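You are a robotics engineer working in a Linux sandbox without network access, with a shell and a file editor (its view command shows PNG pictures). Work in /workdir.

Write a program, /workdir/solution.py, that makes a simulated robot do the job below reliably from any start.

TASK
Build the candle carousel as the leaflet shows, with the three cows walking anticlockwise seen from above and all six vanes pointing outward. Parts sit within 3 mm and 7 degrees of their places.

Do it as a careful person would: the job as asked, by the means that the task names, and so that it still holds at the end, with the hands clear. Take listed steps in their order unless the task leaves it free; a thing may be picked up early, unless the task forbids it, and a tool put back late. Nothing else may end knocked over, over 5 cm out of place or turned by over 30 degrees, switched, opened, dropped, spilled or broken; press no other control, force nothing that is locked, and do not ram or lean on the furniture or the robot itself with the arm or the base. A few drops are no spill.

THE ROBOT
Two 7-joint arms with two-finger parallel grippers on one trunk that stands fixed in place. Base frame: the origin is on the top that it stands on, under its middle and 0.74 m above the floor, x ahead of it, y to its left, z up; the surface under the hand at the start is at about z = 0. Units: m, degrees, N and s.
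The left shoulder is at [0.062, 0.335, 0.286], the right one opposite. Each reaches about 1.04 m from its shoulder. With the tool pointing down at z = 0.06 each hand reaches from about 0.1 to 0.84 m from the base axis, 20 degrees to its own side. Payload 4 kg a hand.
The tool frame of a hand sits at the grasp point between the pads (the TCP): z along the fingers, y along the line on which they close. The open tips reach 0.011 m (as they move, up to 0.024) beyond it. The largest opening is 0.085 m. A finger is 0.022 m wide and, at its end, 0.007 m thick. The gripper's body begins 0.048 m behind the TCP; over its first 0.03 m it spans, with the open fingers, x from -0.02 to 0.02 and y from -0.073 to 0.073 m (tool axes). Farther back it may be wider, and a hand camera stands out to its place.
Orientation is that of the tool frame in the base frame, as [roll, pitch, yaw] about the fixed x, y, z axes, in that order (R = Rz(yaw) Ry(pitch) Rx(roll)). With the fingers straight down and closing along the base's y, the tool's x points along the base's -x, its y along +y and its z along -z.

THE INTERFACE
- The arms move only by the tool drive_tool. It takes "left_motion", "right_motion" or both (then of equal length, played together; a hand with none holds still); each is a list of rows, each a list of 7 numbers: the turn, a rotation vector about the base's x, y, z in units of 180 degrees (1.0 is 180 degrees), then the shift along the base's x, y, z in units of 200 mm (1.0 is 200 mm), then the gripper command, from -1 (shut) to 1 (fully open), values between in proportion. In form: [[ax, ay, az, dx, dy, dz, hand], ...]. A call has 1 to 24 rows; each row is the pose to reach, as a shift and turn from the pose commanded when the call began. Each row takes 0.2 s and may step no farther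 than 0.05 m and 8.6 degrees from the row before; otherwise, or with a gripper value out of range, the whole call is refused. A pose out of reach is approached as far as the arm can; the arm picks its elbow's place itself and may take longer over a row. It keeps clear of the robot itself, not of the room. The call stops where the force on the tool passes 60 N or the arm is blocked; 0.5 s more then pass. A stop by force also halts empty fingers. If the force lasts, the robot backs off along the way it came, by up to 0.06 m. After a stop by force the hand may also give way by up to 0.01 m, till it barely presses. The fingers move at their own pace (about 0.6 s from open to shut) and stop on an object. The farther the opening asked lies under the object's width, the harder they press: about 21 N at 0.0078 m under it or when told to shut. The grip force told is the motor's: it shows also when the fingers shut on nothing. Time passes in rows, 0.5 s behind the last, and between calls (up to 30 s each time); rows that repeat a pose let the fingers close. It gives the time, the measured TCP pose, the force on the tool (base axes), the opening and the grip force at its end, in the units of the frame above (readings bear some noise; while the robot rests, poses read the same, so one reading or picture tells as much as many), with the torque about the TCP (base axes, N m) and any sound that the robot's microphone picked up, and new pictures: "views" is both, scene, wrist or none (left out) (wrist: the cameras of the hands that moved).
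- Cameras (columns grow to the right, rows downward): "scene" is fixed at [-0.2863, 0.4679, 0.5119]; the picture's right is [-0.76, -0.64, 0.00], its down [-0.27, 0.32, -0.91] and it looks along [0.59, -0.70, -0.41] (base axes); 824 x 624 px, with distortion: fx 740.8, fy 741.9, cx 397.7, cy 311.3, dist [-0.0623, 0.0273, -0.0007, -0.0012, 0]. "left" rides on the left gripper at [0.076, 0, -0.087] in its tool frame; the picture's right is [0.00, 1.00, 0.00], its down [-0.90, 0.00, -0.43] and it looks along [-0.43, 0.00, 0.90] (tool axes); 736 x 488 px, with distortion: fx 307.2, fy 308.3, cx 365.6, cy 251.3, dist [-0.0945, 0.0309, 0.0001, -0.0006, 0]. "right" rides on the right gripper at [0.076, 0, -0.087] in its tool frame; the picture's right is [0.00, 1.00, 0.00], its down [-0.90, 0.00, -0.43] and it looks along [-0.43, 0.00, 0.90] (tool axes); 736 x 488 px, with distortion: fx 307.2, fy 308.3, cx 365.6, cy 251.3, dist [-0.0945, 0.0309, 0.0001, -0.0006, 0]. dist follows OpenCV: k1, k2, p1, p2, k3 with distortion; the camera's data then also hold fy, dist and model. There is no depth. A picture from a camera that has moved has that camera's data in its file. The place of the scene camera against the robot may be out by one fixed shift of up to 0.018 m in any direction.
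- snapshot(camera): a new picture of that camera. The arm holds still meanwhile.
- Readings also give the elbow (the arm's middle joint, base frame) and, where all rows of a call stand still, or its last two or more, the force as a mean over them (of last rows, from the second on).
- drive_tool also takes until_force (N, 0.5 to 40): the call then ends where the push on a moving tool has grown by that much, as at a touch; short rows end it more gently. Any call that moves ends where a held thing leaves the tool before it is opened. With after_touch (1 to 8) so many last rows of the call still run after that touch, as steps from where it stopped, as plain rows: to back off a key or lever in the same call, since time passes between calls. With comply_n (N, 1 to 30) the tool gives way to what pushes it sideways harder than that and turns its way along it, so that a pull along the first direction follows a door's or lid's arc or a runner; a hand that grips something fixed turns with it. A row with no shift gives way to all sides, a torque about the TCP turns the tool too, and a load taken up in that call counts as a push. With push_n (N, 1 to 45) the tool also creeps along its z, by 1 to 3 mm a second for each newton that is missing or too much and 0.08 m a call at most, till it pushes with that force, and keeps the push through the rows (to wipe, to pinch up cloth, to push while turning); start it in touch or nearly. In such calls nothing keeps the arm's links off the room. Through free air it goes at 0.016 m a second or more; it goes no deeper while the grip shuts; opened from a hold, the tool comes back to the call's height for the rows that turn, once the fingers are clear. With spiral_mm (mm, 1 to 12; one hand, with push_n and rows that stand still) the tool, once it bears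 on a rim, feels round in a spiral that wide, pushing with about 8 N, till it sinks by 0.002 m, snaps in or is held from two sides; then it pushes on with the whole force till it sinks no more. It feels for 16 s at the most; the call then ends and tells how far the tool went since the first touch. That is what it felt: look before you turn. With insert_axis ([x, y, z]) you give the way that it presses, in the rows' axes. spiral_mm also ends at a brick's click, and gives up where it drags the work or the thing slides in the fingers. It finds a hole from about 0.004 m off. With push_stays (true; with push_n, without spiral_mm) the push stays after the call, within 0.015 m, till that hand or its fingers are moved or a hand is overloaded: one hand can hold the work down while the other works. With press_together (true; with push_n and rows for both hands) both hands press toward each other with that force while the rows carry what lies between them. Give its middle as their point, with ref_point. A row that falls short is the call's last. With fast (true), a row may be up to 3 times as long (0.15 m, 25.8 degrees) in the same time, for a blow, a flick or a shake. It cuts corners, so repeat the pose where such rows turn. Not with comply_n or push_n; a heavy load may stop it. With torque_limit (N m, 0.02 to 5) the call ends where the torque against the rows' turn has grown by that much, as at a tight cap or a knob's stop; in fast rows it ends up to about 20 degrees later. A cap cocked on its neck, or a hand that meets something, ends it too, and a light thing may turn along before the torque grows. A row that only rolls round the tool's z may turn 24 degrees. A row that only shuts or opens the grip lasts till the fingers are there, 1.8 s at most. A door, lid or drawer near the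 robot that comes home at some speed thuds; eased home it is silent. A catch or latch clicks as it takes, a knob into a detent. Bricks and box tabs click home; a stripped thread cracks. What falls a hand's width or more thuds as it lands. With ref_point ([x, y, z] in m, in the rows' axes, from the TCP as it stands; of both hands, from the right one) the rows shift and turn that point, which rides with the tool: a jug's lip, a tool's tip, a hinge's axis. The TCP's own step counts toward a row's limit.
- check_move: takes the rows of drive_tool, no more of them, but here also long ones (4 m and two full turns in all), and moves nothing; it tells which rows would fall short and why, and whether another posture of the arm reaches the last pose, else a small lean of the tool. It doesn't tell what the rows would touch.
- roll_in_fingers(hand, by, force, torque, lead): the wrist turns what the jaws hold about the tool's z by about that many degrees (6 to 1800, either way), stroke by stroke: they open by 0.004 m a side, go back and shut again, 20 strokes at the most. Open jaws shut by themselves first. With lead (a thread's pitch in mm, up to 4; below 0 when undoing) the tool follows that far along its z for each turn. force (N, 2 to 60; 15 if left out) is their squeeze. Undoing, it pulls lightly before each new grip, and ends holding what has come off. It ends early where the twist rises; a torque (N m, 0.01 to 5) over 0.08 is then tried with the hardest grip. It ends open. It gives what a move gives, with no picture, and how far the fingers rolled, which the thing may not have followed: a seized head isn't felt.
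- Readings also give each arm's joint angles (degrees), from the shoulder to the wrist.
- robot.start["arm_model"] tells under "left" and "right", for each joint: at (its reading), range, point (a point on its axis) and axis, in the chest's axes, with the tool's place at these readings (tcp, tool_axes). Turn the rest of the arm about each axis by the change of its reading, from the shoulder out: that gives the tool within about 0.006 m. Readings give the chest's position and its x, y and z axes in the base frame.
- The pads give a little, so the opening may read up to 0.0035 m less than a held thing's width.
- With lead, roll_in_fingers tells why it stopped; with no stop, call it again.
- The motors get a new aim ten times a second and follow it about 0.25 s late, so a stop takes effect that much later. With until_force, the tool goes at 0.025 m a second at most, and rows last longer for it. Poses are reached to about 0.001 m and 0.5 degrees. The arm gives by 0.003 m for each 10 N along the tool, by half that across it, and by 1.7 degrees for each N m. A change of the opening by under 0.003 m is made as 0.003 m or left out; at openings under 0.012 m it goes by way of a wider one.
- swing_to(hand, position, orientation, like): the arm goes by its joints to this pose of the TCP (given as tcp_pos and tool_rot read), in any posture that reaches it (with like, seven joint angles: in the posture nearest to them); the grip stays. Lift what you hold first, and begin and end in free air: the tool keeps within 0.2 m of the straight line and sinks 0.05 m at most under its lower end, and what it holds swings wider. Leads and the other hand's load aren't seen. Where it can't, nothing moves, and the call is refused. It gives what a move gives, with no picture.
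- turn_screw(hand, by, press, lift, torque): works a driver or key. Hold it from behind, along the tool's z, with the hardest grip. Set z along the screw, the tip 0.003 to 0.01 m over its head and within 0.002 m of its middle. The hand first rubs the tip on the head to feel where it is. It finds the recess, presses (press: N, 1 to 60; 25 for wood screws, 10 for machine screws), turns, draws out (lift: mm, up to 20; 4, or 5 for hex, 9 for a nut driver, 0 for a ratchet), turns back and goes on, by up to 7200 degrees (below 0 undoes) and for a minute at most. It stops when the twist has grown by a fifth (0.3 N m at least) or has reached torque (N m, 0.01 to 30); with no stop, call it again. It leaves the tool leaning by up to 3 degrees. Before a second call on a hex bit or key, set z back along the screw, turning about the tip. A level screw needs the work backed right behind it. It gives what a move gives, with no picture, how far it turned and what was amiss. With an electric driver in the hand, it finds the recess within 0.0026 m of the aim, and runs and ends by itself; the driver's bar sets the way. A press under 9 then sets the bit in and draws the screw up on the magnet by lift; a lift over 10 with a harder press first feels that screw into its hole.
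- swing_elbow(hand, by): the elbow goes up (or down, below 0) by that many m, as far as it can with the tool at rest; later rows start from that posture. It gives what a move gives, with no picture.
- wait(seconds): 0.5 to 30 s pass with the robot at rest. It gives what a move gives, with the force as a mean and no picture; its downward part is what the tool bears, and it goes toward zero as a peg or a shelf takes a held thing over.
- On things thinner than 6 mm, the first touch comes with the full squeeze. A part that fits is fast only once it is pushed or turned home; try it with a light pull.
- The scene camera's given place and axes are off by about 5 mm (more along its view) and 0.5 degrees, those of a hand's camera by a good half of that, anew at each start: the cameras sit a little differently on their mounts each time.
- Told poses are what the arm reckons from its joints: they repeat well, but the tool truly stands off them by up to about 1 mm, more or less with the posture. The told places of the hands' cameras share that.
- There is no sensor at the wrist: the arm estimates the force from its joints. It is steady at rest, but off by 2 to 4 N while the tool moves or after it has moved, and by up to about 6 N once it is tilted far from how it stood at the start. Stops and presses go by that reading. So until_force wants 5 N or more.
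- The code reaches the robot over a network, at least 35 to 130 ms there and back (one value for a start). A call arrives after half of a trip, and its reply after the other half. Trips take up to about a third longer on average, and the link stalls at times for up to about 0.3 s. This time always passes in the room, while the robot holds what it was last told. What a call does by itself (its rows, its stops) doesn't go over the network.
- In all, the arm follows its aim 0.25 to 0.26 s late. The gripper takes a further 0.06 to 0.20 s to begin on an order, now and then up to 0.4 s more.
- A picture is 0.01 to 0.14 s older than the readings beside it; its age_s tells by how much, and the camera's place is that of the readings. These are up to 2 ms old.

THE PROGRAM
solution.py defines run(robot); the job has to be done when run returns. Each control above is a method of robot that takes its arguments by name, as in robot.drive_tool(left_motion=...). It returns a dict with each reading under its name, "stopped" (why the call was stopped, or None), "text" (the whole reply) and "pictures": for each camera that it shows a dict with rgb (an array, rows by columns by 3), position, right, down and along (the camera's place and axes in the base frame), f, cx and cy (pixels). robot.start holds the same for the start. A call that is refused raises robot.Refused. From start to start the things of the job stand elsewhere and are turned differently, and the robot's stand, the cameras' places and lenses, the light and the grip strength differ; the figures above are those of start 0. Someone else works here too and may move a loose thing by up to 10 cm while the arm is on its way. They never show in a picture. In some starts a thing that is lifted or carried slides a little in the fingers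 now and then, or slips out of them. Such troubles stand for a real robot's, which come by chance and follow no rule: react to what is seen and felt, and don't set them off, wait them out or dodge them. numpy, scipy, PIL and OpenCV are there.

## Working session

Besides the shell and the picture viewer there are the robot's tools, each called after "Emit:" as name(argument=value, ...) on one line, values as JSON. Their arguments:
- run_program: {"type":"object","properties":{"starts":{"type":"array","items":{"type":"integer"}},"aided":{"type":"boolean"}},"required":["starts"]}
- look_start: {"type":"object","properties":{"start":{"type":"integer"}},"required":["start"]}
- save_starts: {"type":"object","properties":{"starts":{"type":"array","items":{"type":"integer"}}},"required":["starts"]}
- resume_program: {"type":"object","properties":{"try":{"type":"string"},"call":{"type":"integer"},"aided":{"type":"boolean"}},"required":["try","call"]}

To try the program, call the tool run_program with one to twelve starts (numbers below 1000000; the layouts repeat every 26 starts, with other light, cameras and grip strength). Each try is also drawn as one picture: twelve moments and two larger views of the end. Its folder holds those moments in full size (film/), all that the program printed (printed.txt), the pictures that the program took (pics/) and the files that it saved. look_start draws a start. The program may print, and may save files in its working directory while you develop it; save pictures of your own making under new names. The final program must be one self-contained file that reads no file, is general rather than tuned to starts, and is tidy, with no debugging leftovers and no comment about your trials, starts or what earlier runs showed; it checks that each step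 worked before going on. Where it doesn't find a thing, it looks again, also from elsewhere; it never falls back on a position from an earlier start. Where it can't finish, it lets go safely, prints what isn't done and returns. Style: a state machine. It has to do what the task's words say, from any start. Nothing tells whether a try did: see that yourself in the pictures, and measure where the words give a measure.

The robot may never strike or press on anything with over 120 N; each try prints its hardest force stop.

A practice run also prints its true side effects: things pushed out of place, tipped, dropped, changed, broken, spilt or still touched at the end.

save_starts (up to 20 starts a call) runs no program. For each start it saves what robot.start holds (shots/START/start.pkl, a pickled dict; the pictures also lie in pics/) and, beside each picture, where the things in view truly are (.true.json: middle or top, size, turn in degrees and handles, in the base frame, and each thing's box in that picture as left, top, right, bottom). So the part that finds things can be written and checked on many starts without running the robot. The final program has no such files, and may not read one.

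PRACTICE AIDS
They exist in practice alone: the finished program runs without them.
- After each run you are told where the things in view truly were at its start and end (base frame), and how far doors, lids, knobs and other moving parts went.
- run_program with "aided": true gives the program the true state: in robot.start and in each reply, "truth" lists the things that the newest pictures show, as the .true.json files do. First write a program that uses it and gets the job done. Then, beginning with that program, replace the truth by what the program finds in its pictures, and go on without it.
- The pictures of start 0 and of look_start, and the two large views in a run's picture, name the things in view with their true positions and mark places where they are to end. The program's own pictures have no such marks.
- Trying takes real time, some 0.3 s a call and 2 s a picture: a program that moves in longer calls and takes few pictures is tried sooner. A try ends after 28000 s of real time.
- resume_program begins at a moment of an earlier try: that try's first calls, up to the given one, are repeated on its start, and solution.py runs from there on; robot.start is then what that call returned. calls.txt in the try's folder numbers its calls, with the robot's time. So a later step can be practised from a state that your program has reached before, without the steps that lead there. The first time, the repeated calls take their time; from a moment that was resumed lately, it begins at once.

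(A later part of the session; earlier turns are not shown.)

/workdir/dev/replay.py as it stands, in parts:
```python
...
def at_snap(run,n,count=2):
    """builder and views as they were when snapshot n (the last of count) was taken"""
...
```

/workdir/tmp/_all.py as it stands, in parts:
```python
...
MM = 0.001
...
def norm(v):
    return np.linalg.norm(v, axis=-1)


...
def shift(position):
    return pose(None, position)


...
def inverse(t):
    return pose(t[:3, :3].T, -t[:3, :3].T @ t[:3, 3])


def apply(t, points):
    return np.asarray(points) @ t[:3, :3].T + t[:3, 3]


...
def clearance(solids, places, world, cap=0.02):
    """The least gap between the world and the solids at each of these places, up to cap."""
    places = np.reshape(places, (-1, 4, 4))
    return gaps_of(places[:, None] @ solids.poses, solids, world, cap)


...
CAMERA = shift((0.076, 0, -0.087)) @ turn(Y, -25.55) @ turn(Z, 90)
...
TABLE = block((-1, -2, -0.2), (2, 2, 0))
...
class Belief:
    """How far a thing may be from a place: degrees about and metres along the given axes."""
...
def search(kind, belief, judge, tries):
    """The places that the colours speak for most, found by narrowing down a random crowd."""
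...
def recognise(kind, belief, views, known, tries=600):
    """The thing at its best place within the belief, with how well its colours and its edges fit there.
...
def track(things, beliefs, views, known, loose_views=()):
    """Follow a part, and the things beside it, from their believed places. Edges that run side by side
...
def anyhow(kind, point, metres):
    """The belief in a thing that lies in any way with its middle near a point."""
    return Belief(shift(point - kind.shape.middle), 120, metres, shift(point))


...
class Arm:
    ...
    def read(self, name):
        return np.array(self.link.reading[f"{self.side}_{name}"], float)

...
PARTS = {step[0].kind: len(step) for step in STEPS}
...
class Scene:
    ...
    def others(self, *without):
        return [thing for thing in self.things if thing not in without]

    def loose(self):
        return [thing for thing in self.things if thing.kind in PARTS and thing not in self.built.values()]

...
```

View /workdir/tmp/m.png

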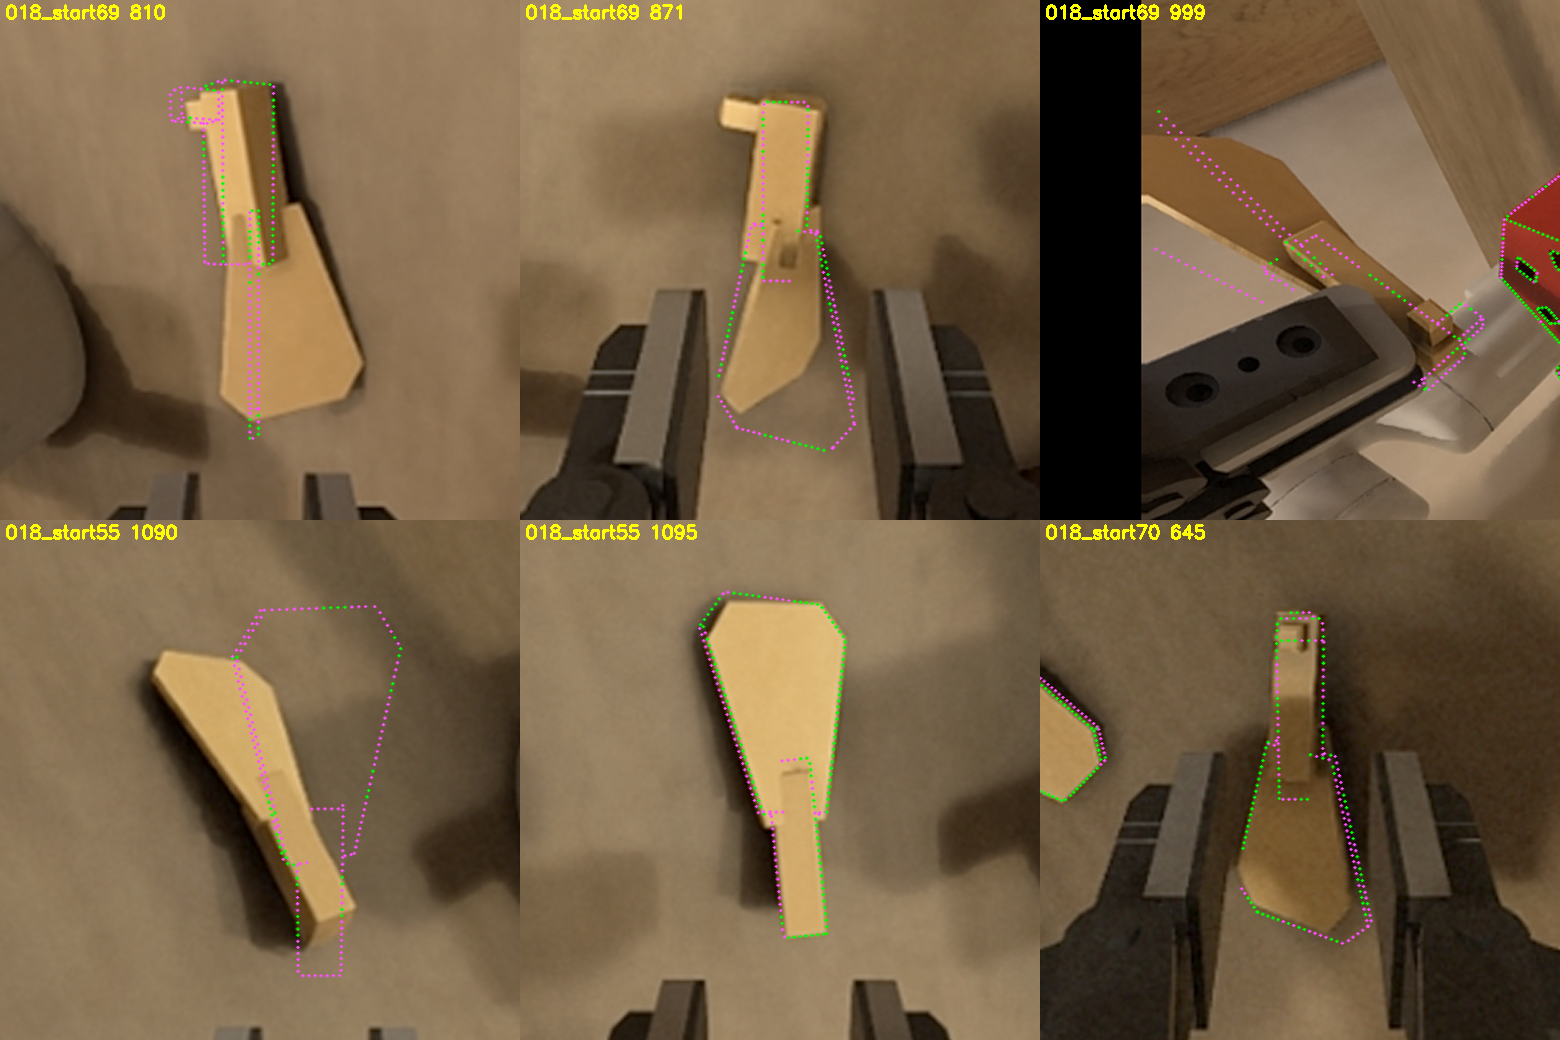

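```bash
cd /workdir && cat > tmp/t_sight.py <<'EOF'
exec(open('/workdir/dev/replay.py').read())
import re
cases=[]
for f in sorted(glob.glob('/workdir/runs/01[78]_start*/log.txt')):
    for l in open(f):
        m=re.search(r'^\[(\d+) .*sight (\w+) \(.*?\) (.*)',l)
        if m:
            sc=[(float(a),float(b)) for a,b in re.findall(r's([\d.]+)/c(-?[\d.]+)',m[3])]
            cases.append((f.split('/')[3],int(m[1]),m[2],max(s for s,c in sc),sc))
for k in PARTS: print(k.name,np.percentile([c[3] for c in cases if c[2]==k.name],[0,5,10,25,50]))
for run,n,name,s,sc in [c for c in cases if c[3]<(.76 if c[2]=='vane' else .66)][int(sys.argv[1])::2]:
    b,(v,)=at_snap(run,n,1);tool=v.told@inverse(CAMERA)
    part=min((p for p in b.scene.loose() if p.kind.name==name),key=lambda p:norm(p.middle-apply(tool,.07*Z)));others=b.scene.others(part);t=time.time()
    g=recognise(part.kind,anyhow(part.kind,part.middle,.01),[v],others,6000)
    if g: 
        track([g],[Belief(g.place,3,1.5*MM,shift(g.middle))],[v],others)
        print(run[2:],n,name,sc,f'-> s{g.support:.2f} c{g.cover:.2f}',g.middle*1e3,'up',g.place[2,:3],'was',part.middle*1e3,part.place[2,:3],f'gap {clearance(g.kind.solids,g.place,TABLE)[0]*1e3:.1f} {time.time()-t:.1f}s',flush=True)
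EOF
export OPENBLAS_NUM_THREADS=1; (timeout 560 python3 tmp/t_sight.py 0 > tmp/s0.txt 2>&1 &); timeout 560 python3 tmp/t_sight.py 1 > tmp/s1.txt 2>&1; sleep 5; head -7 tmp/s0.txt; (tail -n +8 tmp/s0.txt; tail -n +8 tmp/s1.txt) | sort | sed -E 's/ +/ /g; s/_start/ /'
```

```text
platter [0.86 0.87 0.88 0.89 0.91]
cow [0.38 0.69 0.71 0.74 0.77]
pillar [0.54 0.72 0.73 0.75 0.78]
candle [0.66 0.71 0.72 0.74 0.78]
crossbar [0.8  0.83 0.84 0.85 0.87]
hub [0.84 0.85 0.87 0.92 0.93]
vane [0.41 0.54 0.73 0.77 0.82]
7 26 352 cow [(0.38, -0.95), (0.38, -0.95)] -> s0.38 c-0.34 [164.39 -7.78 22.8 ] up [-0.45 0.51 0.73] was [115.36 23.92 6.82] [-0.01 1. -0.04] gap 4.4 1.5s
7 27 54 vane [(0.74, 0.9), (0.5, 0.41), (0.48, 0.43)] -> s0.74 c0.90 [ 221.95 -158.87 11.15] up [ 0.09 -0.96 0.26] was [ 222.01 -158.8 10.26] [ 0.09 -0.96 0.26] gap 0.8 1.5s
7 27 71 vane [(0.71, 0.97), (0.5, 0.57), (0.51, 0.51)] -> s0.71 c0.97 [ 120.63 -143.17 11.74] up [ 0.08 -0.96 0.26] was [ 119.9 -143.46 11.32] [ 0.11 -0.97 0.24] gap 1.4 1.0s
7 27 726 vane [(0.72, 0.98), (0.64, 0.76), (0.56, 0.85)] -> s0.82 c0.99 [333.6 72.06 8.34] up [-0.24 -0.3 0.92] was [340.21 76.9 17.96] [-0.01 -1. 0.01] gap 0.5 0.7s
7 27 93 vane [(0.75, 0.98), (0.45, 0.87), (0.5, 0.58)] -> s0.76 c0.98 [360.12 277.44 8.87] up [-0.13 -0.73 0.67] was [360.4 276.9 9.38] [-0.14 -0.73 0.67] gap 1.0 0.7s
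7 27 930 vane [(0.73, 0.95), (0.56, 0.97), (0.53, 0.97)] -> s0.75 c0.97 [334.21 72.18 8.49] up [-0.23 -0.33 0.92] was [332.29 71.68 10.74] [-0.07 -0.43 0.9 ] gap 1.4 0.6s
7 27 932 vane [(0.71, 0.98), (0.61, 0.98), (0.61, 0.98)] -> s0.72 c0.98 [334.73 72.23 10.62] up [-0.27 -0.33 0.9 ] was [334.02 72.04 8.17] [-0.23 -0.33 0.92] gap 2.1 0.7s
7 32 1335 vane [(0.75, 0.98), (0.56, 0.97), (0.55, 0.97)] -> s0.74 c0.98 [106.81 72.4 6.66] up [-0.23 -0.33 0.91] was [106.85 70.34 4.2 ] [-0.22 -0.35 0.91] gap -0.4 0.7s
7 32 415 pillar [(0.54, 0.75)] -> s0.68 c0.83 [ 451.87 -402.41 82.78] up [ 0. 0. -1.] was [ 455.27 -404.09 81.03] [ 0. -0. 1.] gap 14.3 0.8s
7 32 658 vane [(0.75, 0.93), (0.65, 0.95), (0.64, 0.94)] -> s0.77 c0.93 [434.71 140.07 20.91] up [ 0.01 -0.48 0.88] was [434.74 137.6 22.21] [-0.01 -0.42 0.91] gap 6.7 0.7s
7 35 73 vane [(0.46, 0.82), (0.48, 0.74), (0.53, 0.81)] -> s0.86 c0.97 [ 120.78 -152.69 10.33] up [ 0.09 -0.96 0.26] was [ 119.9 -160.31 15.41] [-0. -0.01 1. ] gap 0.0 0.5s
7 36 1152 vane [(0.75, 0.95), (0.52, 0.32), (0.52, 0.39)] -> s0.75 c0.95 [478.95 106.49 11.31] up [ 0.11 -0.96 0.26] was [478.53 106.86 11.11] [ 0.09 -0.96 0.26] gap 0.6 0.6s
7 36 73 vane [(0.53, 0.66), (0.51, 0.87), (0.46, 0.73)] -> s0.78 c0.87 [379.54 168.81 12.21] up [ 0.08 -0.96 0.25] was [380.33 175.32 17.42] [0. 0. 1.] gap 1.6 0.6s
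7 37 262 cow [(0.63, 0.57), (0.56, 0.42)] -> s0.70 c0.56 [ 358.54 -369.44 15.36] up [-0.93 0.02 0.38] was [ 375.35 -373.03 19.45] [0.01 0.02 1. ] gap -2.3 0.7s
7 37 597 vane [(0.73, 0.97), (0.63, 0.97), (0.62, 0.98)] -> s0.65 c0.97 [117.96 157.37 12.77] up [-0.21 0.35 -0.91] was [120.08 156.49 11.64] [-0.08 -0.47 0.88] gap -2.0 0.6s
7 47 74 vane [(0.66, 0.95), (0.49, 0.72), (0.51, 0.65)] -> s0.73 c0.95 [ 125.92 -236.64 10.8 ] up [ 0.1 -0.96 0.25] was [ 120.52 -242.92 16.28] [ 0.01 -0.45 0.89] gap 0.4 0.6s
7 49 72 vane [(0.51, 0.67), (0.48, 0.67), (0.5, 0.68)] -> s0.88 c0.76 [394.26 159.47 10.62] up [ 0.09 -0.96 0.25] was [400.08 154.79 15.71] [0.01 0.01 1. ] gap 0.1 0.5s
8 55 1090 vane [(0.53, 0.91), (0.43, 0.92), (0.48, 0.93)] -> s0.74 c0.88 [134.51 -56.43 9.26] up [-0.24 -0.33 0.91] was [140.46 -45.34 32.43] [ 0.59 -0.52 0.61] gap 1.7 0.6s
8 55 1094 vane [(0.66, 0.94), (0.69, 0.97), (0.75, 0.98)] -> s0.79 c0.98 [132.73 -56.14 7.29] up [-0.23 -0.33 0.92] was [141.38 -57.22 19.49] [-0.41 -0.37 0.83] gap -0.0 0.5s
8 55 1095 vane [(0.66, 0.96), (0.73, 0.98), (0.74, 0.98)] -> s0.73 c0.98 [134.21 -58.66 12.6 ] up [-0.23 0.35 -0.91] was [135.45 -60.05 15.25] [-0.46 -0.36 0.81] gap -3.0 0.5s
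8 55 1156 vane [(0.71, 0.96), (0.6, 0.98), (0.64, 0.98)] -> s0.75 c0.96 [132.5 -56.31 6.8 ] up [-0.22 -0.33 0.92] was [135.23 -57.84 12.53] [-0.39 -0.36 0.85] gap -0.4 0.6s
8 55 1159 vane [(0.75, 0.98), (0.63, 0.97), (0.56, 0.96)] -> s0.75 c0.98 [133.54 -55.68 8.97] up [-0.25 -0.33 0.91] was [133.84 -56.6 10.42] [-0.29 -0.34 0.9 ] gap 1.3 0.6s
8 55 55 vane [(0.75, 0.98), (0.63, 0.98), (0.65, 0.98)] -> s0.75 c0.98 [287.44 -88.12 15.02] up [ 0.01 -0.46 0.89] was [288.35 -87.01 14.66] [ 0.02 -0.43 0.9 ] gap 0.8 0.7s
8 55 796 vane [(0.73, 0.98), (0.53, 0.98), (0.54, 0.98)] -> s0.73 c0.98 [137.17 -25.27 7.65] up [-0.23 -0.33 0.92] was [136.58 -27.02 8.26] [-0.23 -0.33 0.92] gap 0.5 0.5s
8 56 667 vane [(0.73, 0.87), (0.5, 0.65), (0.47, 0.75)] -> s0.75 c0.88 [250.88 224.08 8.09] up [ 0.1 -0.92 0.37] was [260.12 223.04 14.8 ] [0. 0.02 1. ] gap -3.6 0.6s
8 64 115 vane [(0.75, 0.97), (0.5, 0.58), (0.39, 0.88)] -> s0.75 c0.97 [382.02 237.63 11. ] up [ 0.1 -0.96 0.25] was [379.93 236.62 12.12] [ 0.15 -0.99 0.06] gap 0.8 0.7s
8 64 585 vane [(0.74, 0.81), (0.53, 0.91), (0.59, 0.81)] -> s0.73 c0.80 [354.26 164.53 12.01] up [-0.09 -0.49 0.87] was [354.16 165.26 11.21] [-0.08 -0.48 0.87] gap 1.2 0.5s
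8 64 604 vane [(0.73, 0.93), (0.45, 0.94), (0.45, 0.94)] -> s0.73 c0.93 [259.8 78.1 8. ] up [-0.23 -0.32 0.92] was [260.18 76.72 11.94] [-0.07 -0.48 0.88] gap 0.7 0.6s
8 64 92 vane [(0.71, 0.94), (0.47, 0.47), (0.38, 0.86)] -> s0.72 c0.95 [ 126.28 -218.23 9.28] up [ 0.08 -0.95 0.31] was [ 120.19 -222.84 20.57] [ 0.34 -0.88 0.33] gap -0.7 0.9s
8 64 965 vane [(0.71, 0.51), (0.54, 0.49), (0.52, 0.22)] -> s0.50 c0.68 [ 131.77 -215.77 14.62] up [ 0.19 -0.85 0.49] was [ 126.38 -218.03 10.08] [ 0.09 -0.95 0.31] gap -1.5 0.5s
8 65 1023 vane [(0.75, 0.97), (0.57, 0.95), (0.57, 0.94)] -> s0.75 c0.96 [433.93 163.01 9.13] up [-0.24 -0.33 0.92] was [432.66 164.25 8.15] [-0.23 -0.31 0.92] gap 1.7 0.5s
8 65 73 vane [(0.51, 0.92), (0.59, 0.84), (0.6, 0.85)] -> s0.88 c0.98 [284.12 40.18 9.42] up [ 0. -0.9 0.44] was [280.46 45.6 14.56] [-0.02 -0.03 1. ] gap 0.4 0.6s
8 65 755 vane [(0.41, 0.54), (0.4, 0.65), (0.41, 0.67)] -> s0.76 c0.95 [284.09 37.27 9.38] up [ 0. -0.89 0.45] was [286.03 38.26 9.53] [-0.1 0.2 0.97] gap 0.2 0.8s
8 65 919 vane [(0.74, 0.88), (0.52, 0.41), (0.52, 0.24)] -> s0.75 c0.88 [284.61 37.35 9.46] up [-0. -0.89 0.46] was [284.05 39.06 7.52] [-0.02 -0.89 0.46] gap 0.4 0.6s
8 65 94 vane [(0.56, 0.53), (0.53, 0.67), (0.53, 0.77)] -> s0.70 c0.91 [ 134.13 -156.31 15.81] up [ 0.04 -0.78 0.63] was [ 119.9 -153.77 19.64] [-0.27 0.46 0.85] gap 3.3 0.6s
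8 66 1204 vane [(0.46, 0.42), (0.49, 0.41), (0.47, 0.4)] -> s0.71 c0.97 [349.45 117.43 8.94] up [ 0.01 0.3 -0.95] was [359.17 114.15 10.99] [ 0.07 0.85 -0.52] gap 0.5 0.5s
8 66 73 vane [(0.44, 0.9), (0.45, 0.85), (0.52, 0.39)] -> s0.74 c0.91 [433. 256.22 10.78] up [ 0.08 -0.96 0.25] was [440.36 257.3 16.75] [-0.02 -0.01 1. ] gap 0.2 0.5s
8 69 53 vane [(0.74, 0.98), (0.6, 0.98), (0.62, 0.98)] -> s0.74 c0.98 [259.72 -21.19 24.81] up [0. 0.01 1. ] was [259.61 -21.06 24.47] [-0. 0. 1.] gap 10.7 0.5s
8 69 69 vane [(0.56, 0.73), (0.57, 0.88), (0.53, 0.82)] -> s0.80 c0.89 [127.13 40.44 11.3 ] up [ 0.09 -0.96 0.25] was [120.02 40.2 17.45] [-0.01 0. 1. ] gap 0.9 0.6s
8 69 810 vane [(0.33, 0.76), (0.51, 0.79), (0.43, 0.93)] -> s0.89 c0.97 [126.95 40.47 10.84] up [ 0.09 -0.96 0.26] was [127.46 43.52 21.26] [ 0.37 -0.41 -0.83] gap 0.5 0.5s
8 69 815 vane [(0.49, 0.27), (0.47, 0.4), (0.46, 0.41)] -> s0.84 c0.93 [127.64 40.28 10.48] up [ 0.1 -0.96 0.25] was [130.19 40.97 16.53] [0.34 0.08 0.94] gap 0.1 0.6s
8 69 871 vane [(0.49, 0.39), (0.48, 0.5), (0.47, 0.55)] -> s0.83 c0.95 [127.76 40.88 11.22] up [ 0.09 -0.96 0.25] was [131.13 41.04 17.84] [0.32 0.06 0.95] gap 0.8 0.6s
8 69 927 vane [(0.44, 0.37), (0.47, 0.4), (0.49, 0.56)] -> s0.84 c0.94 [127.96 41.25 11.78] up [ 0.08 -0.96 0.25] was [131.99 41.3 18.88] [ 0.31 -0.01 0.95] gap 1.2 1.2s
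8 69 987 vane [(0.51, 0.46), (0.53, 0.53), (0.51, 0.55)] -> s0.88 c0.95 [127.84 41.01 11.51] up [ 0.08 -0.96 0.25] was [131.99 40.83 18.99] [ 0.29 -0.02 0.96] gap 1.0 0.4s
8 70 645 vane [(0.61, 0.69), (0.61, 0.74), (0.61, 0.72)] -> s0.77 c0.77 [ 129.06 -202.61 8.85] up [-0. 0.3 -0.95] was [ 125.35 -198.72 14.78] [-0.29 -0.5 0.82] gap 0.1 0.6s
8 70 70 vane [(0.67, 0.51), (0.62, 0.94), (0.64, 0.86)] -> s0.67 c0.85 [ 122.98 -197.74 21.52] up [-0.16 0.31 -0.94] was [ 119.52 -200.78 21.94] [ 0.34 0.46 -0.82] gap 7.9 0.6s
8 71 860 vane [(0.75, 0.97), (0.64, 0.98), (0.63, 0.97)] -> s0.76 c0.97 [356.56 -79.01 8.55] up [-0.25 -0.32 0.91] was [356.87 -79.31 6.27] [-0.23 -0.31 0.92] gap 0.7 0.6s
8 72 72 vane [(0.48, 0.82), (0.48, 0.79), (0.5, 0.81)] -> s0.83 c0.96 [433.96 283.12 9.45] up [ 0.08 -0.96 0.26] was [440.1 277.36 15.33] [ 0. -0.01 1. ] gap -1.0 0.7s
8 72 862 vane [(0.75, 0.94), (0.7, 0.96), (0.72, 0.96)] -> s0.79 c0.96 [396.71 -22.72 16.89] up [ 0.18 -0.44 0.88] was [395.18 -20.95 19.7 ] [ 0.15 -0.39 0.91] gap -3.3 0.6s
```

```bash
cd /workdir && ls src dev && wc -l src/*.py && diff -rq src tmp/src_bak5; cat src/m_build.py
```

```text
dev:
base0.py
build.py
crop.py
ctx.sh
dims.py
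dimshapes.py
draw.py
ends.py
fake.py
gmm.py
label.py
label2.py
lib.py
mont.py
old_grasps.py
plan.py
rehearse.sh
replay.py
stats.py
sub.py
t_calls.py
t_fake.py
t_find.py
t_grips.py
t_hard.py
t_key.py
t_seats.py
t_tones.py
x_close.py
x_dev.py
x_fine.py
x_survey.py
x_where.py

src:
a_geometry.py
b_solids.py
c_shapes.py
d_parts.py
e_vision.py
f_colour.py
f_find.py
g_kinematics.py
h_arm.py
i_scene.py
j_grasps.py
k_hand.py
l_plan.py
m_build.py
   115 src/a_geometry.py
   135 src/b_solids.py
   144 src/c_shapes.py
    99 src/d_parts.py
   202 src/e_vision.py
   200 src/f_colour.py
   192 src/f_find.py
    91 src/g_kinematics.py
   243 src/h_arm.py
   189 src/i_scene.py
   145 src/j_grasps.py
   126 src/k_hand.py
   309 src/l_plan.py
   320 src/m_build.py
  2510 total


# ------------------------------------------------------------------ the job, as a state machine

MOST_TROUBLES, MOST_PICKS = 40, 70
UNSEEN = block((0, -1, 0), (0.6, 1, 0.18))
UNSEEN_LEAFLETS = block((0, -1, 0), (0.1, 1, 0.33)).at(shift(0.45 * X) @ turn(Y, 35))
# Where the cameras stand to see the whole work top: x, y, the heading they look toward, and their lean from straight down.
OUTLOOKS = {"left": [(0.31, 0.2, 15, 15), (0.3, 0, 10, 15), (0.33, 0.04, 90, 20), (0.2, 0.06, 90, 20), (0.29, 0.18, 180, 24), (0.3, 0.03, 180, 25)],
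            "right": [(0.3, -0.31, 15, 15), (0.28, -0.12, -15, 15), (0.33, -0.2, -90, 25), (0.21, -0.18, -90, 20), (0.28, -0.08, 180, 24),
                      (0.3, -0.28, 180, 24)]}
ENTERED = 3.5 * MM
PECKS = [0 * X] * 2 + [radius * MM * level(degrees + 60 * radius) for radius in (0.7, 1.3) for degrees in (0, 180, 90, 270)]


class Builder:
    """Each state does one step, checks it and returns the next state."""

    def __init__(self, robot):
        self.link, self.scene = Link(robot), Scene()
        self.hands = left, right = [Hand(self.link, side, self.scene) for side in ("left", "right")]
        left.other, right.other = right, left
        self.planner, self.random = Planner(self.scene, self.hands), np.random.default_rng(0)
        self.plan, self.to_build, self.surveyed = None, True, False
        self.troubles = self.picks = self.passes = self.setbacks = 0

    @property
    def holder(self):
        return next((hand for hand in self.hands if hand.part), None)

    def run(self, state):
        while state:
            try:
                state = state()
            except Trouble as trouble:
                print(f"Setback: {trouble}.")
                self.troubles += 1
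                state = self.recover if self.troubles < MOST_TROUBLES else self.give_up

    # ---- states

    def survey(self):
        """Look over the whole work top, from other places after every setback."""
        scene = self.scene
        for hand in self.hands if scene.things else ():
            hand.park()
        views = self.look_around(OUTLOOKS)
        if not scene.things:
            scene.find_room(views)
        back, middle = scene.of(LEAFLET)[0].place[:2, 3]
        views += self.look_around({"right": [(back - 0.05, scene.wall + 0.12, 180, 5), (back - 0.12, scene.wall + 0.14, 90, 0)],
                                   "left": [(back - 0.05, 0.2, 180, 5), (back - 0.04, middle, 180, 5)]})
        scene.take_stock(views)
        self.surveyed = True
        if scene.missing() and self.troubles < 2:
            raise Trouble(f"a {scene.missing()[0].name} was not found")
        return self.choose

    def choose(self):
        if not self.scene.open_seats():
            return self.finish if self.surveyed else self.survey
        if self.picks >= MOST_PICKS:
            return self.give_up
        self.plan = self.planner.next_move()
        if not self.plan:
            raise Trouble(f"no {self.scene.open_seats()[0].kind.name} can be reached")
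        self.picks, self.passes, self.setbacks, self.surveyed = self.picks + 1, 0, 0, False
        return self.drag if isinstance(self.plan, Drag) else self.pick

    def drag(self):
        """Draw a part out of a tight place."""
        _, hand, part, tool, posture, way = self.plan
        tips = inverse(part.place) @ tool
        if self.approach(hand, posture, 0, part, tips):
            hand.reach(part.place @ tips @ shift(-STAND_OFF * Z))
            hand.reach(shift(4 * MM * Z) @ part.place @ tips)
            hand.lower(9 * MM, 1.1 * MM)
            hand.slide(shift(way) @ hand.aim, 0.004, until_force=8)
            part.place = shift(way * norm((hand.tool - tool)[:2, 3]) / norm(way)) @ part.place
            hand.back_off()
            self.sight(hand, part, 20, 6 * MM)
        return self.choose

    def pick(self):
        _, hand, part, grasp, posture, self.to_build = self.plan
        if not self.approach(hand, posture, grasp.openings[0], part, grasp.tools[0]):
            return self.choose
        if not np.isfinite(grasp.strain(part.place, self.scene.solids(part).grown(-MM), 80)[0]):
            return self.choose
        tool = part.place @ grasp.tools[0]
        self.planner.tried.append(tool)
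        hand.reach(tool @ shift(-STAND_OFF * Z))
        hand.reach(tool)
        hand.shut(grasp)
        hand.hold(part, grasp)
        hand.leave(Z, 0.03)
        return self.examine

    def examine(self):
        """See how the part sits in the fingers, and choose what to do with it."""
        hand = self.holder
        self.measure(hand.part, [hand])
        if self.to_build and self.setbacks < 3:
            self.plan = self.planner.fitting(hand, hand.part, hand.grasp, True)
            if self.plan:
                return self.carry
            self.plan = self.planner.passing(hand) if self.passes < 4 else None
            if self.plan:
                return self.pass_on
        return self.lay_down

    def pass_on(self):
        """Give the part to the other hand, which takes it in a better way."""
        giver, (_, grasp, giving, taking) = self.holder, self.plan
        taker, part = giver.other, giver.part
        self.passes += 1
        if giver.route(giving, giver.surroundings()) is None:
            taker.park()
        giver.go(giving)
        taker.bring(taking, grasp.openings[0])
        self.measure(part, [giver, taker])
        taker.reach(part.place @ grasp.tools[0] @ shift(-0.03 * Z))
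        self.measure(part, [taker, giver])
        taker.reach(part.place @ grasp.tools[0])
        taker.shut(grasp)
        taker.hold(part, grasp)
        giver.let_go()
        giver.back_off()
        return self.examine

    def carry(self):
        """Bring the part over its seat, and the other hand's camera beside it."""
        hand, (_, seat, same, grasp, posture) = self.holder, self.plan
        hand.grasp = grasp
        hand.other.park()
        hand.go(posture)
        hand.other.set_fingers(0.02)
        hand.other.go(self.planner.lookout(hand, seat))
        self.measure(hand.part, [hand, hand.other], seat)
        if not np.isfinite(hand.grasp.strain(self.scene.goal(seat) @ same, self.scene.solids(hand.part).grown(-MM))[0]):
            raise Trouble(f"the {hand.part.kind.name} has shifted in the fingers")
        hand.reach(shift(2 * HOVER * Z) @ self.scene.mouths(seat)[0] @ same @ hand.grasp.tools[0])
        return self.insert

    def insert(self):
        hand, seat = self.holder, self.plan.seat
        for gate in range(len(self.scene.mouths(seat))):
            if not any(self.enter(gate, aside) for aside in PECKS):
                raise Trouble(f"the {hand.part.kind.name} does not go in")
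        return self.release

    def release(self):
        hand, seat = self.holder, self.plan.seat
        part = hand.part
        hand.let_go()
        hand.back_off()
        self.measure(part, [hand, hand.other], seat)
        if not self.scene.sits(part, seat):
            raise Trouble(f"the {part.kind.name} does not sit in its place")
        self.scene.built[seat] = part
        return self.choose

    def lay_down(self):
        hand = self.holder
        part, self.plan = hand.part, self.planner.resting(hand)
        if not self.plan:
            raise Trouble(f"there is no room for the {part.kind.name}")
        hand.other.park()
        hand.go(self.plan.posture)
        with contextlib.suppress(Trouble):
            self.measure(part, [hand])
        if not hand.slide(shift(6 * MM * Z) @ self.plan.place @ hand.grasp.tools[0], 0.005, until_force=6):
            hand.lower(12 * MM, 1.1 * MM)
        hand.let_go()
        hand.back_off()
        if self.setbacks:
            return self.survey
        self.sight(hand, part, 10, 3 * MM)
        return self.choose

    def recover(self):
        """Get both hands clear, then go on with the part that is still held or look at everything afresh."""
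        self.setbacks += 1
        for hand in sorted(self.hands, key=lambda hand: hand is self.holder):
            hand.aim = hand.tool
            if hand.part:
                hand.grip_again()
            if hand.part and self.setbacks > 5:
                hand.put_down()
            if not hand.part and hand.opening == 0:
                hand.set_fingers(hand.width + 0.01)
            if clearance(hand.hand(), hand.tool, hand.surroundings())[0] < 0.012:
                hand.leave(Z if hand.part or self.setbacks % 2 == 0 else -hand.tool[:3, 2], 0.03)
        if self.holder:
            return self.examine if self.setbacks < 4 else self.lay_down
        return self.survey

    def finish(self):
        for hand in self.hands:
            hand.park()
        print("The carousel is built.")

    def give_up(self):
        for hand in self.hands:
            with contextlib.suppress(Trouble):
                hand.aim = hand.tool
                if hand.part:
                    hand.put_down()
                hand.set_fingers(hand.width + 0.01)
                hand.back_off()
                hand.park()
        missing = collections.Counter(seat.kind.name for seat in itertools.chain(*STEPS) if seat not in self.scene.built)
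        print("Not built in:", ", ".join(f"{count} x {name}" for name, count in missing.items()) or "nothing, but the last check failed")

    # ---- what the states share

    def look_around(self, outlooks):
        views, unseen = [], UNSEEN if self.scene.things else UNSEEN + UNSEEN_LEAFLETS
        for side, spots in outlooks.items():
            hand = next(hand for hand in self.hands if hand.side == side)
            hand.other.park(unseen)
            spots = spots + self.random.uniform(-1, 1, (len(spots), 4)) * [0.03, 0.03, 20, 4] * min(self.troubles, 1)
            tools = [shift((x, y, 0.35)) @ frame(-Z, -level(toward)) @ turn(Y, -lean) @ turn(Z, 90) @ inverse(CAMERA) for x, y, toward, lean in spots]
            world = hand.surroundings() + unseen
            tools = [tool for tool in tools if clearance(hand_solids(OPEN), tool, world)[0] > 0.005]
            while tools:
                options = [(costs[0] + 0.3 * np.abs(q[0] - hand.joints).max(), k, q[0])
                           for k, (q, costs) in enumerate(hand.postures(tool, world) for tool in tools) if len(q)]
                found = cheapest(options, len(options), lambda option: hand.route(option[2], world))
                if not found:
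                    break
                del tools[found[1]]
                hand.bring(found[2], OPEN, unseen)
                views.append(hand.look())
        return views

    def approach(self, hand, posture, opening, part, tool):
        """Bring a hand over a part and tell whether that lies as the plan had it."""
        hand.other.park()
        hand.bring(posture, opening)
        before = part.place
        self.sight(hand, part, 3, 1.5 * MM)
        distance, angle = difference(before @ tool, part.place @ tool)
        return distance < 5 * MM and angle < 10

    def sight(self, hand, part, degrees, metres):
        """Find a part that lies near its believed place, and make sure that it is not the other way round."""
        views, others, best = [hand.look()], self.scene.others(part), None
        for twin in (np.eye(4), *part.kind.twins):
            found = Thing(part.kind, (best or part).place @ twin)
            track([found], [Belief(found.place, degrees, metres, shift(found.middle))], views, others)
            best = found if merit(found) > merit(best) + 0.15 else best
        if best.support < 0.5 or best.cover < -0.1:
            raise Trouble(f"the {part.kind.name} is not where it was expected")
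        part.place = best.place

    def measure(self, part, hands, seat=None, afresh=True):
        """Fit a part, and what it is to go onto, to the pictures of these hands. Unless it is done afresh,
        nothing has touched them since the last time."""
        holder, views = self.holder, [hand.look() for hand in hands]
        carriers = [self.scene.parent(seat), *(self.scene.of(PLATTER) if seat.kind is CROSSBAR else [])] if seat else []
        things, options = [part, *carriers], []
        spin = 5 if part.kind in (COW, VANE) else 0.2
        for doubt in (1, 4) if afresh else (0.25, 1, 4):
            trial = [Thing(thing.kind, thing.place) for thing in things]
            beliefs = [holder.belief(doubt * (1 + afresh * self.setbacks)) if holder else Belief(part.place, 3, 1.5 * MM, shift(part.middle))]
            beliefs += [Belief(thing.place, (0.2, 0.2, 1) if thing.kind is BASE else (1, 1, spin), min(doubt, 1) * MM) for thing in carriers]
            if doubt < 1:
                fit(trial, beliefs, views, self.scene.others(*things), ROUGH[1:], views[1:])
            else:
                track(trial, beliefs, views, self.scene.others(*things), views[1:])
            options.append((min(thing.support for thing in trial) - 0.02 * doubt, trial))
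            if options[-1][0] > 0.58 or not holder:
                break
        support, trial = max(options, key=lambda option: option[0])
        if support < 0.47:
            raise Trouble(f"the {part.kind.name} cannot be made out")
        for thing, found in zip(things, trial):
            before, thing.place, thing.support, thing.cover = thing.place, found.place, found.support, found.cover
            self.scene.carry_along(thing, before, *carriers)
        if holder:
            holder.hold(part, holder.grasp)

    def line_up(self, gate, aside):
        """Steer the held part to just over a mouth. Each move scatters a little, so the aim is the mean of what the looks ask for."""
        hand, (_, seat, same, _, _), looks = self.holder, self.plan, 0
        for attempt in range(6):
            self.measure(hand.part, [hand, hand.other], seat, not attempt)
            wanted, place = shift(HOVER * Z + aside) @ self.scene.mouths(seat)[gate], hand.part.place @ inverse(same)
            miss = apply(wanted, seat.corners) - apply(place, seat.corners)
            off = norm(miss[:, :2]).max()
            if attempt and off < (0.3 + 0.05 * attempt) * MM and abs(miss[0, 2]) < 2 * MM and difference(wanted, place)[1] < 1.2 or attempt == 5:
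                return
            looks = looks + 1 if off < MM and abs(miss[0, 2]) < 2 * MM else 1
            hand.hop(between(hand.aim, wanted @ inverse(place) @ hand.aim, 1 / looks))

    def enter(self, gate, aside):
        """One attempt to lower the held part into a mouth; if it stops on the rim, it is lifted again."""
        hand, (_, seat, same, _, _) = self.holder, self.plan
        self.line_up(gate, aside)
        mouths, start = self.scene.mouths(seat), hand.aim

        def depth():
            return mouths[gate][2, 3] - (hand.part.place @ inverse(same))[2, 3]

        hand.lower(ENTERED + MM - depth(), 1.1 * MM)
        if depth() < ENTERED:
            hand.slide(start, 3 * MM)
            return False
        if gate == len(mouths) - 1:
            hand.lower(seat.depth + 4 * MM - depth(), 1.8 * MM)
            if depth() < seat.depth - 2 * MM:
                hand.lower(seat.depth + 3 * MM - depth(), 3.2 * MM)
            hand.slide(shift(MM * Z) @ hand.aim)
        return True


def run(robot):
    builder = Builder(robot)
    builder.run(builder.survey)
```

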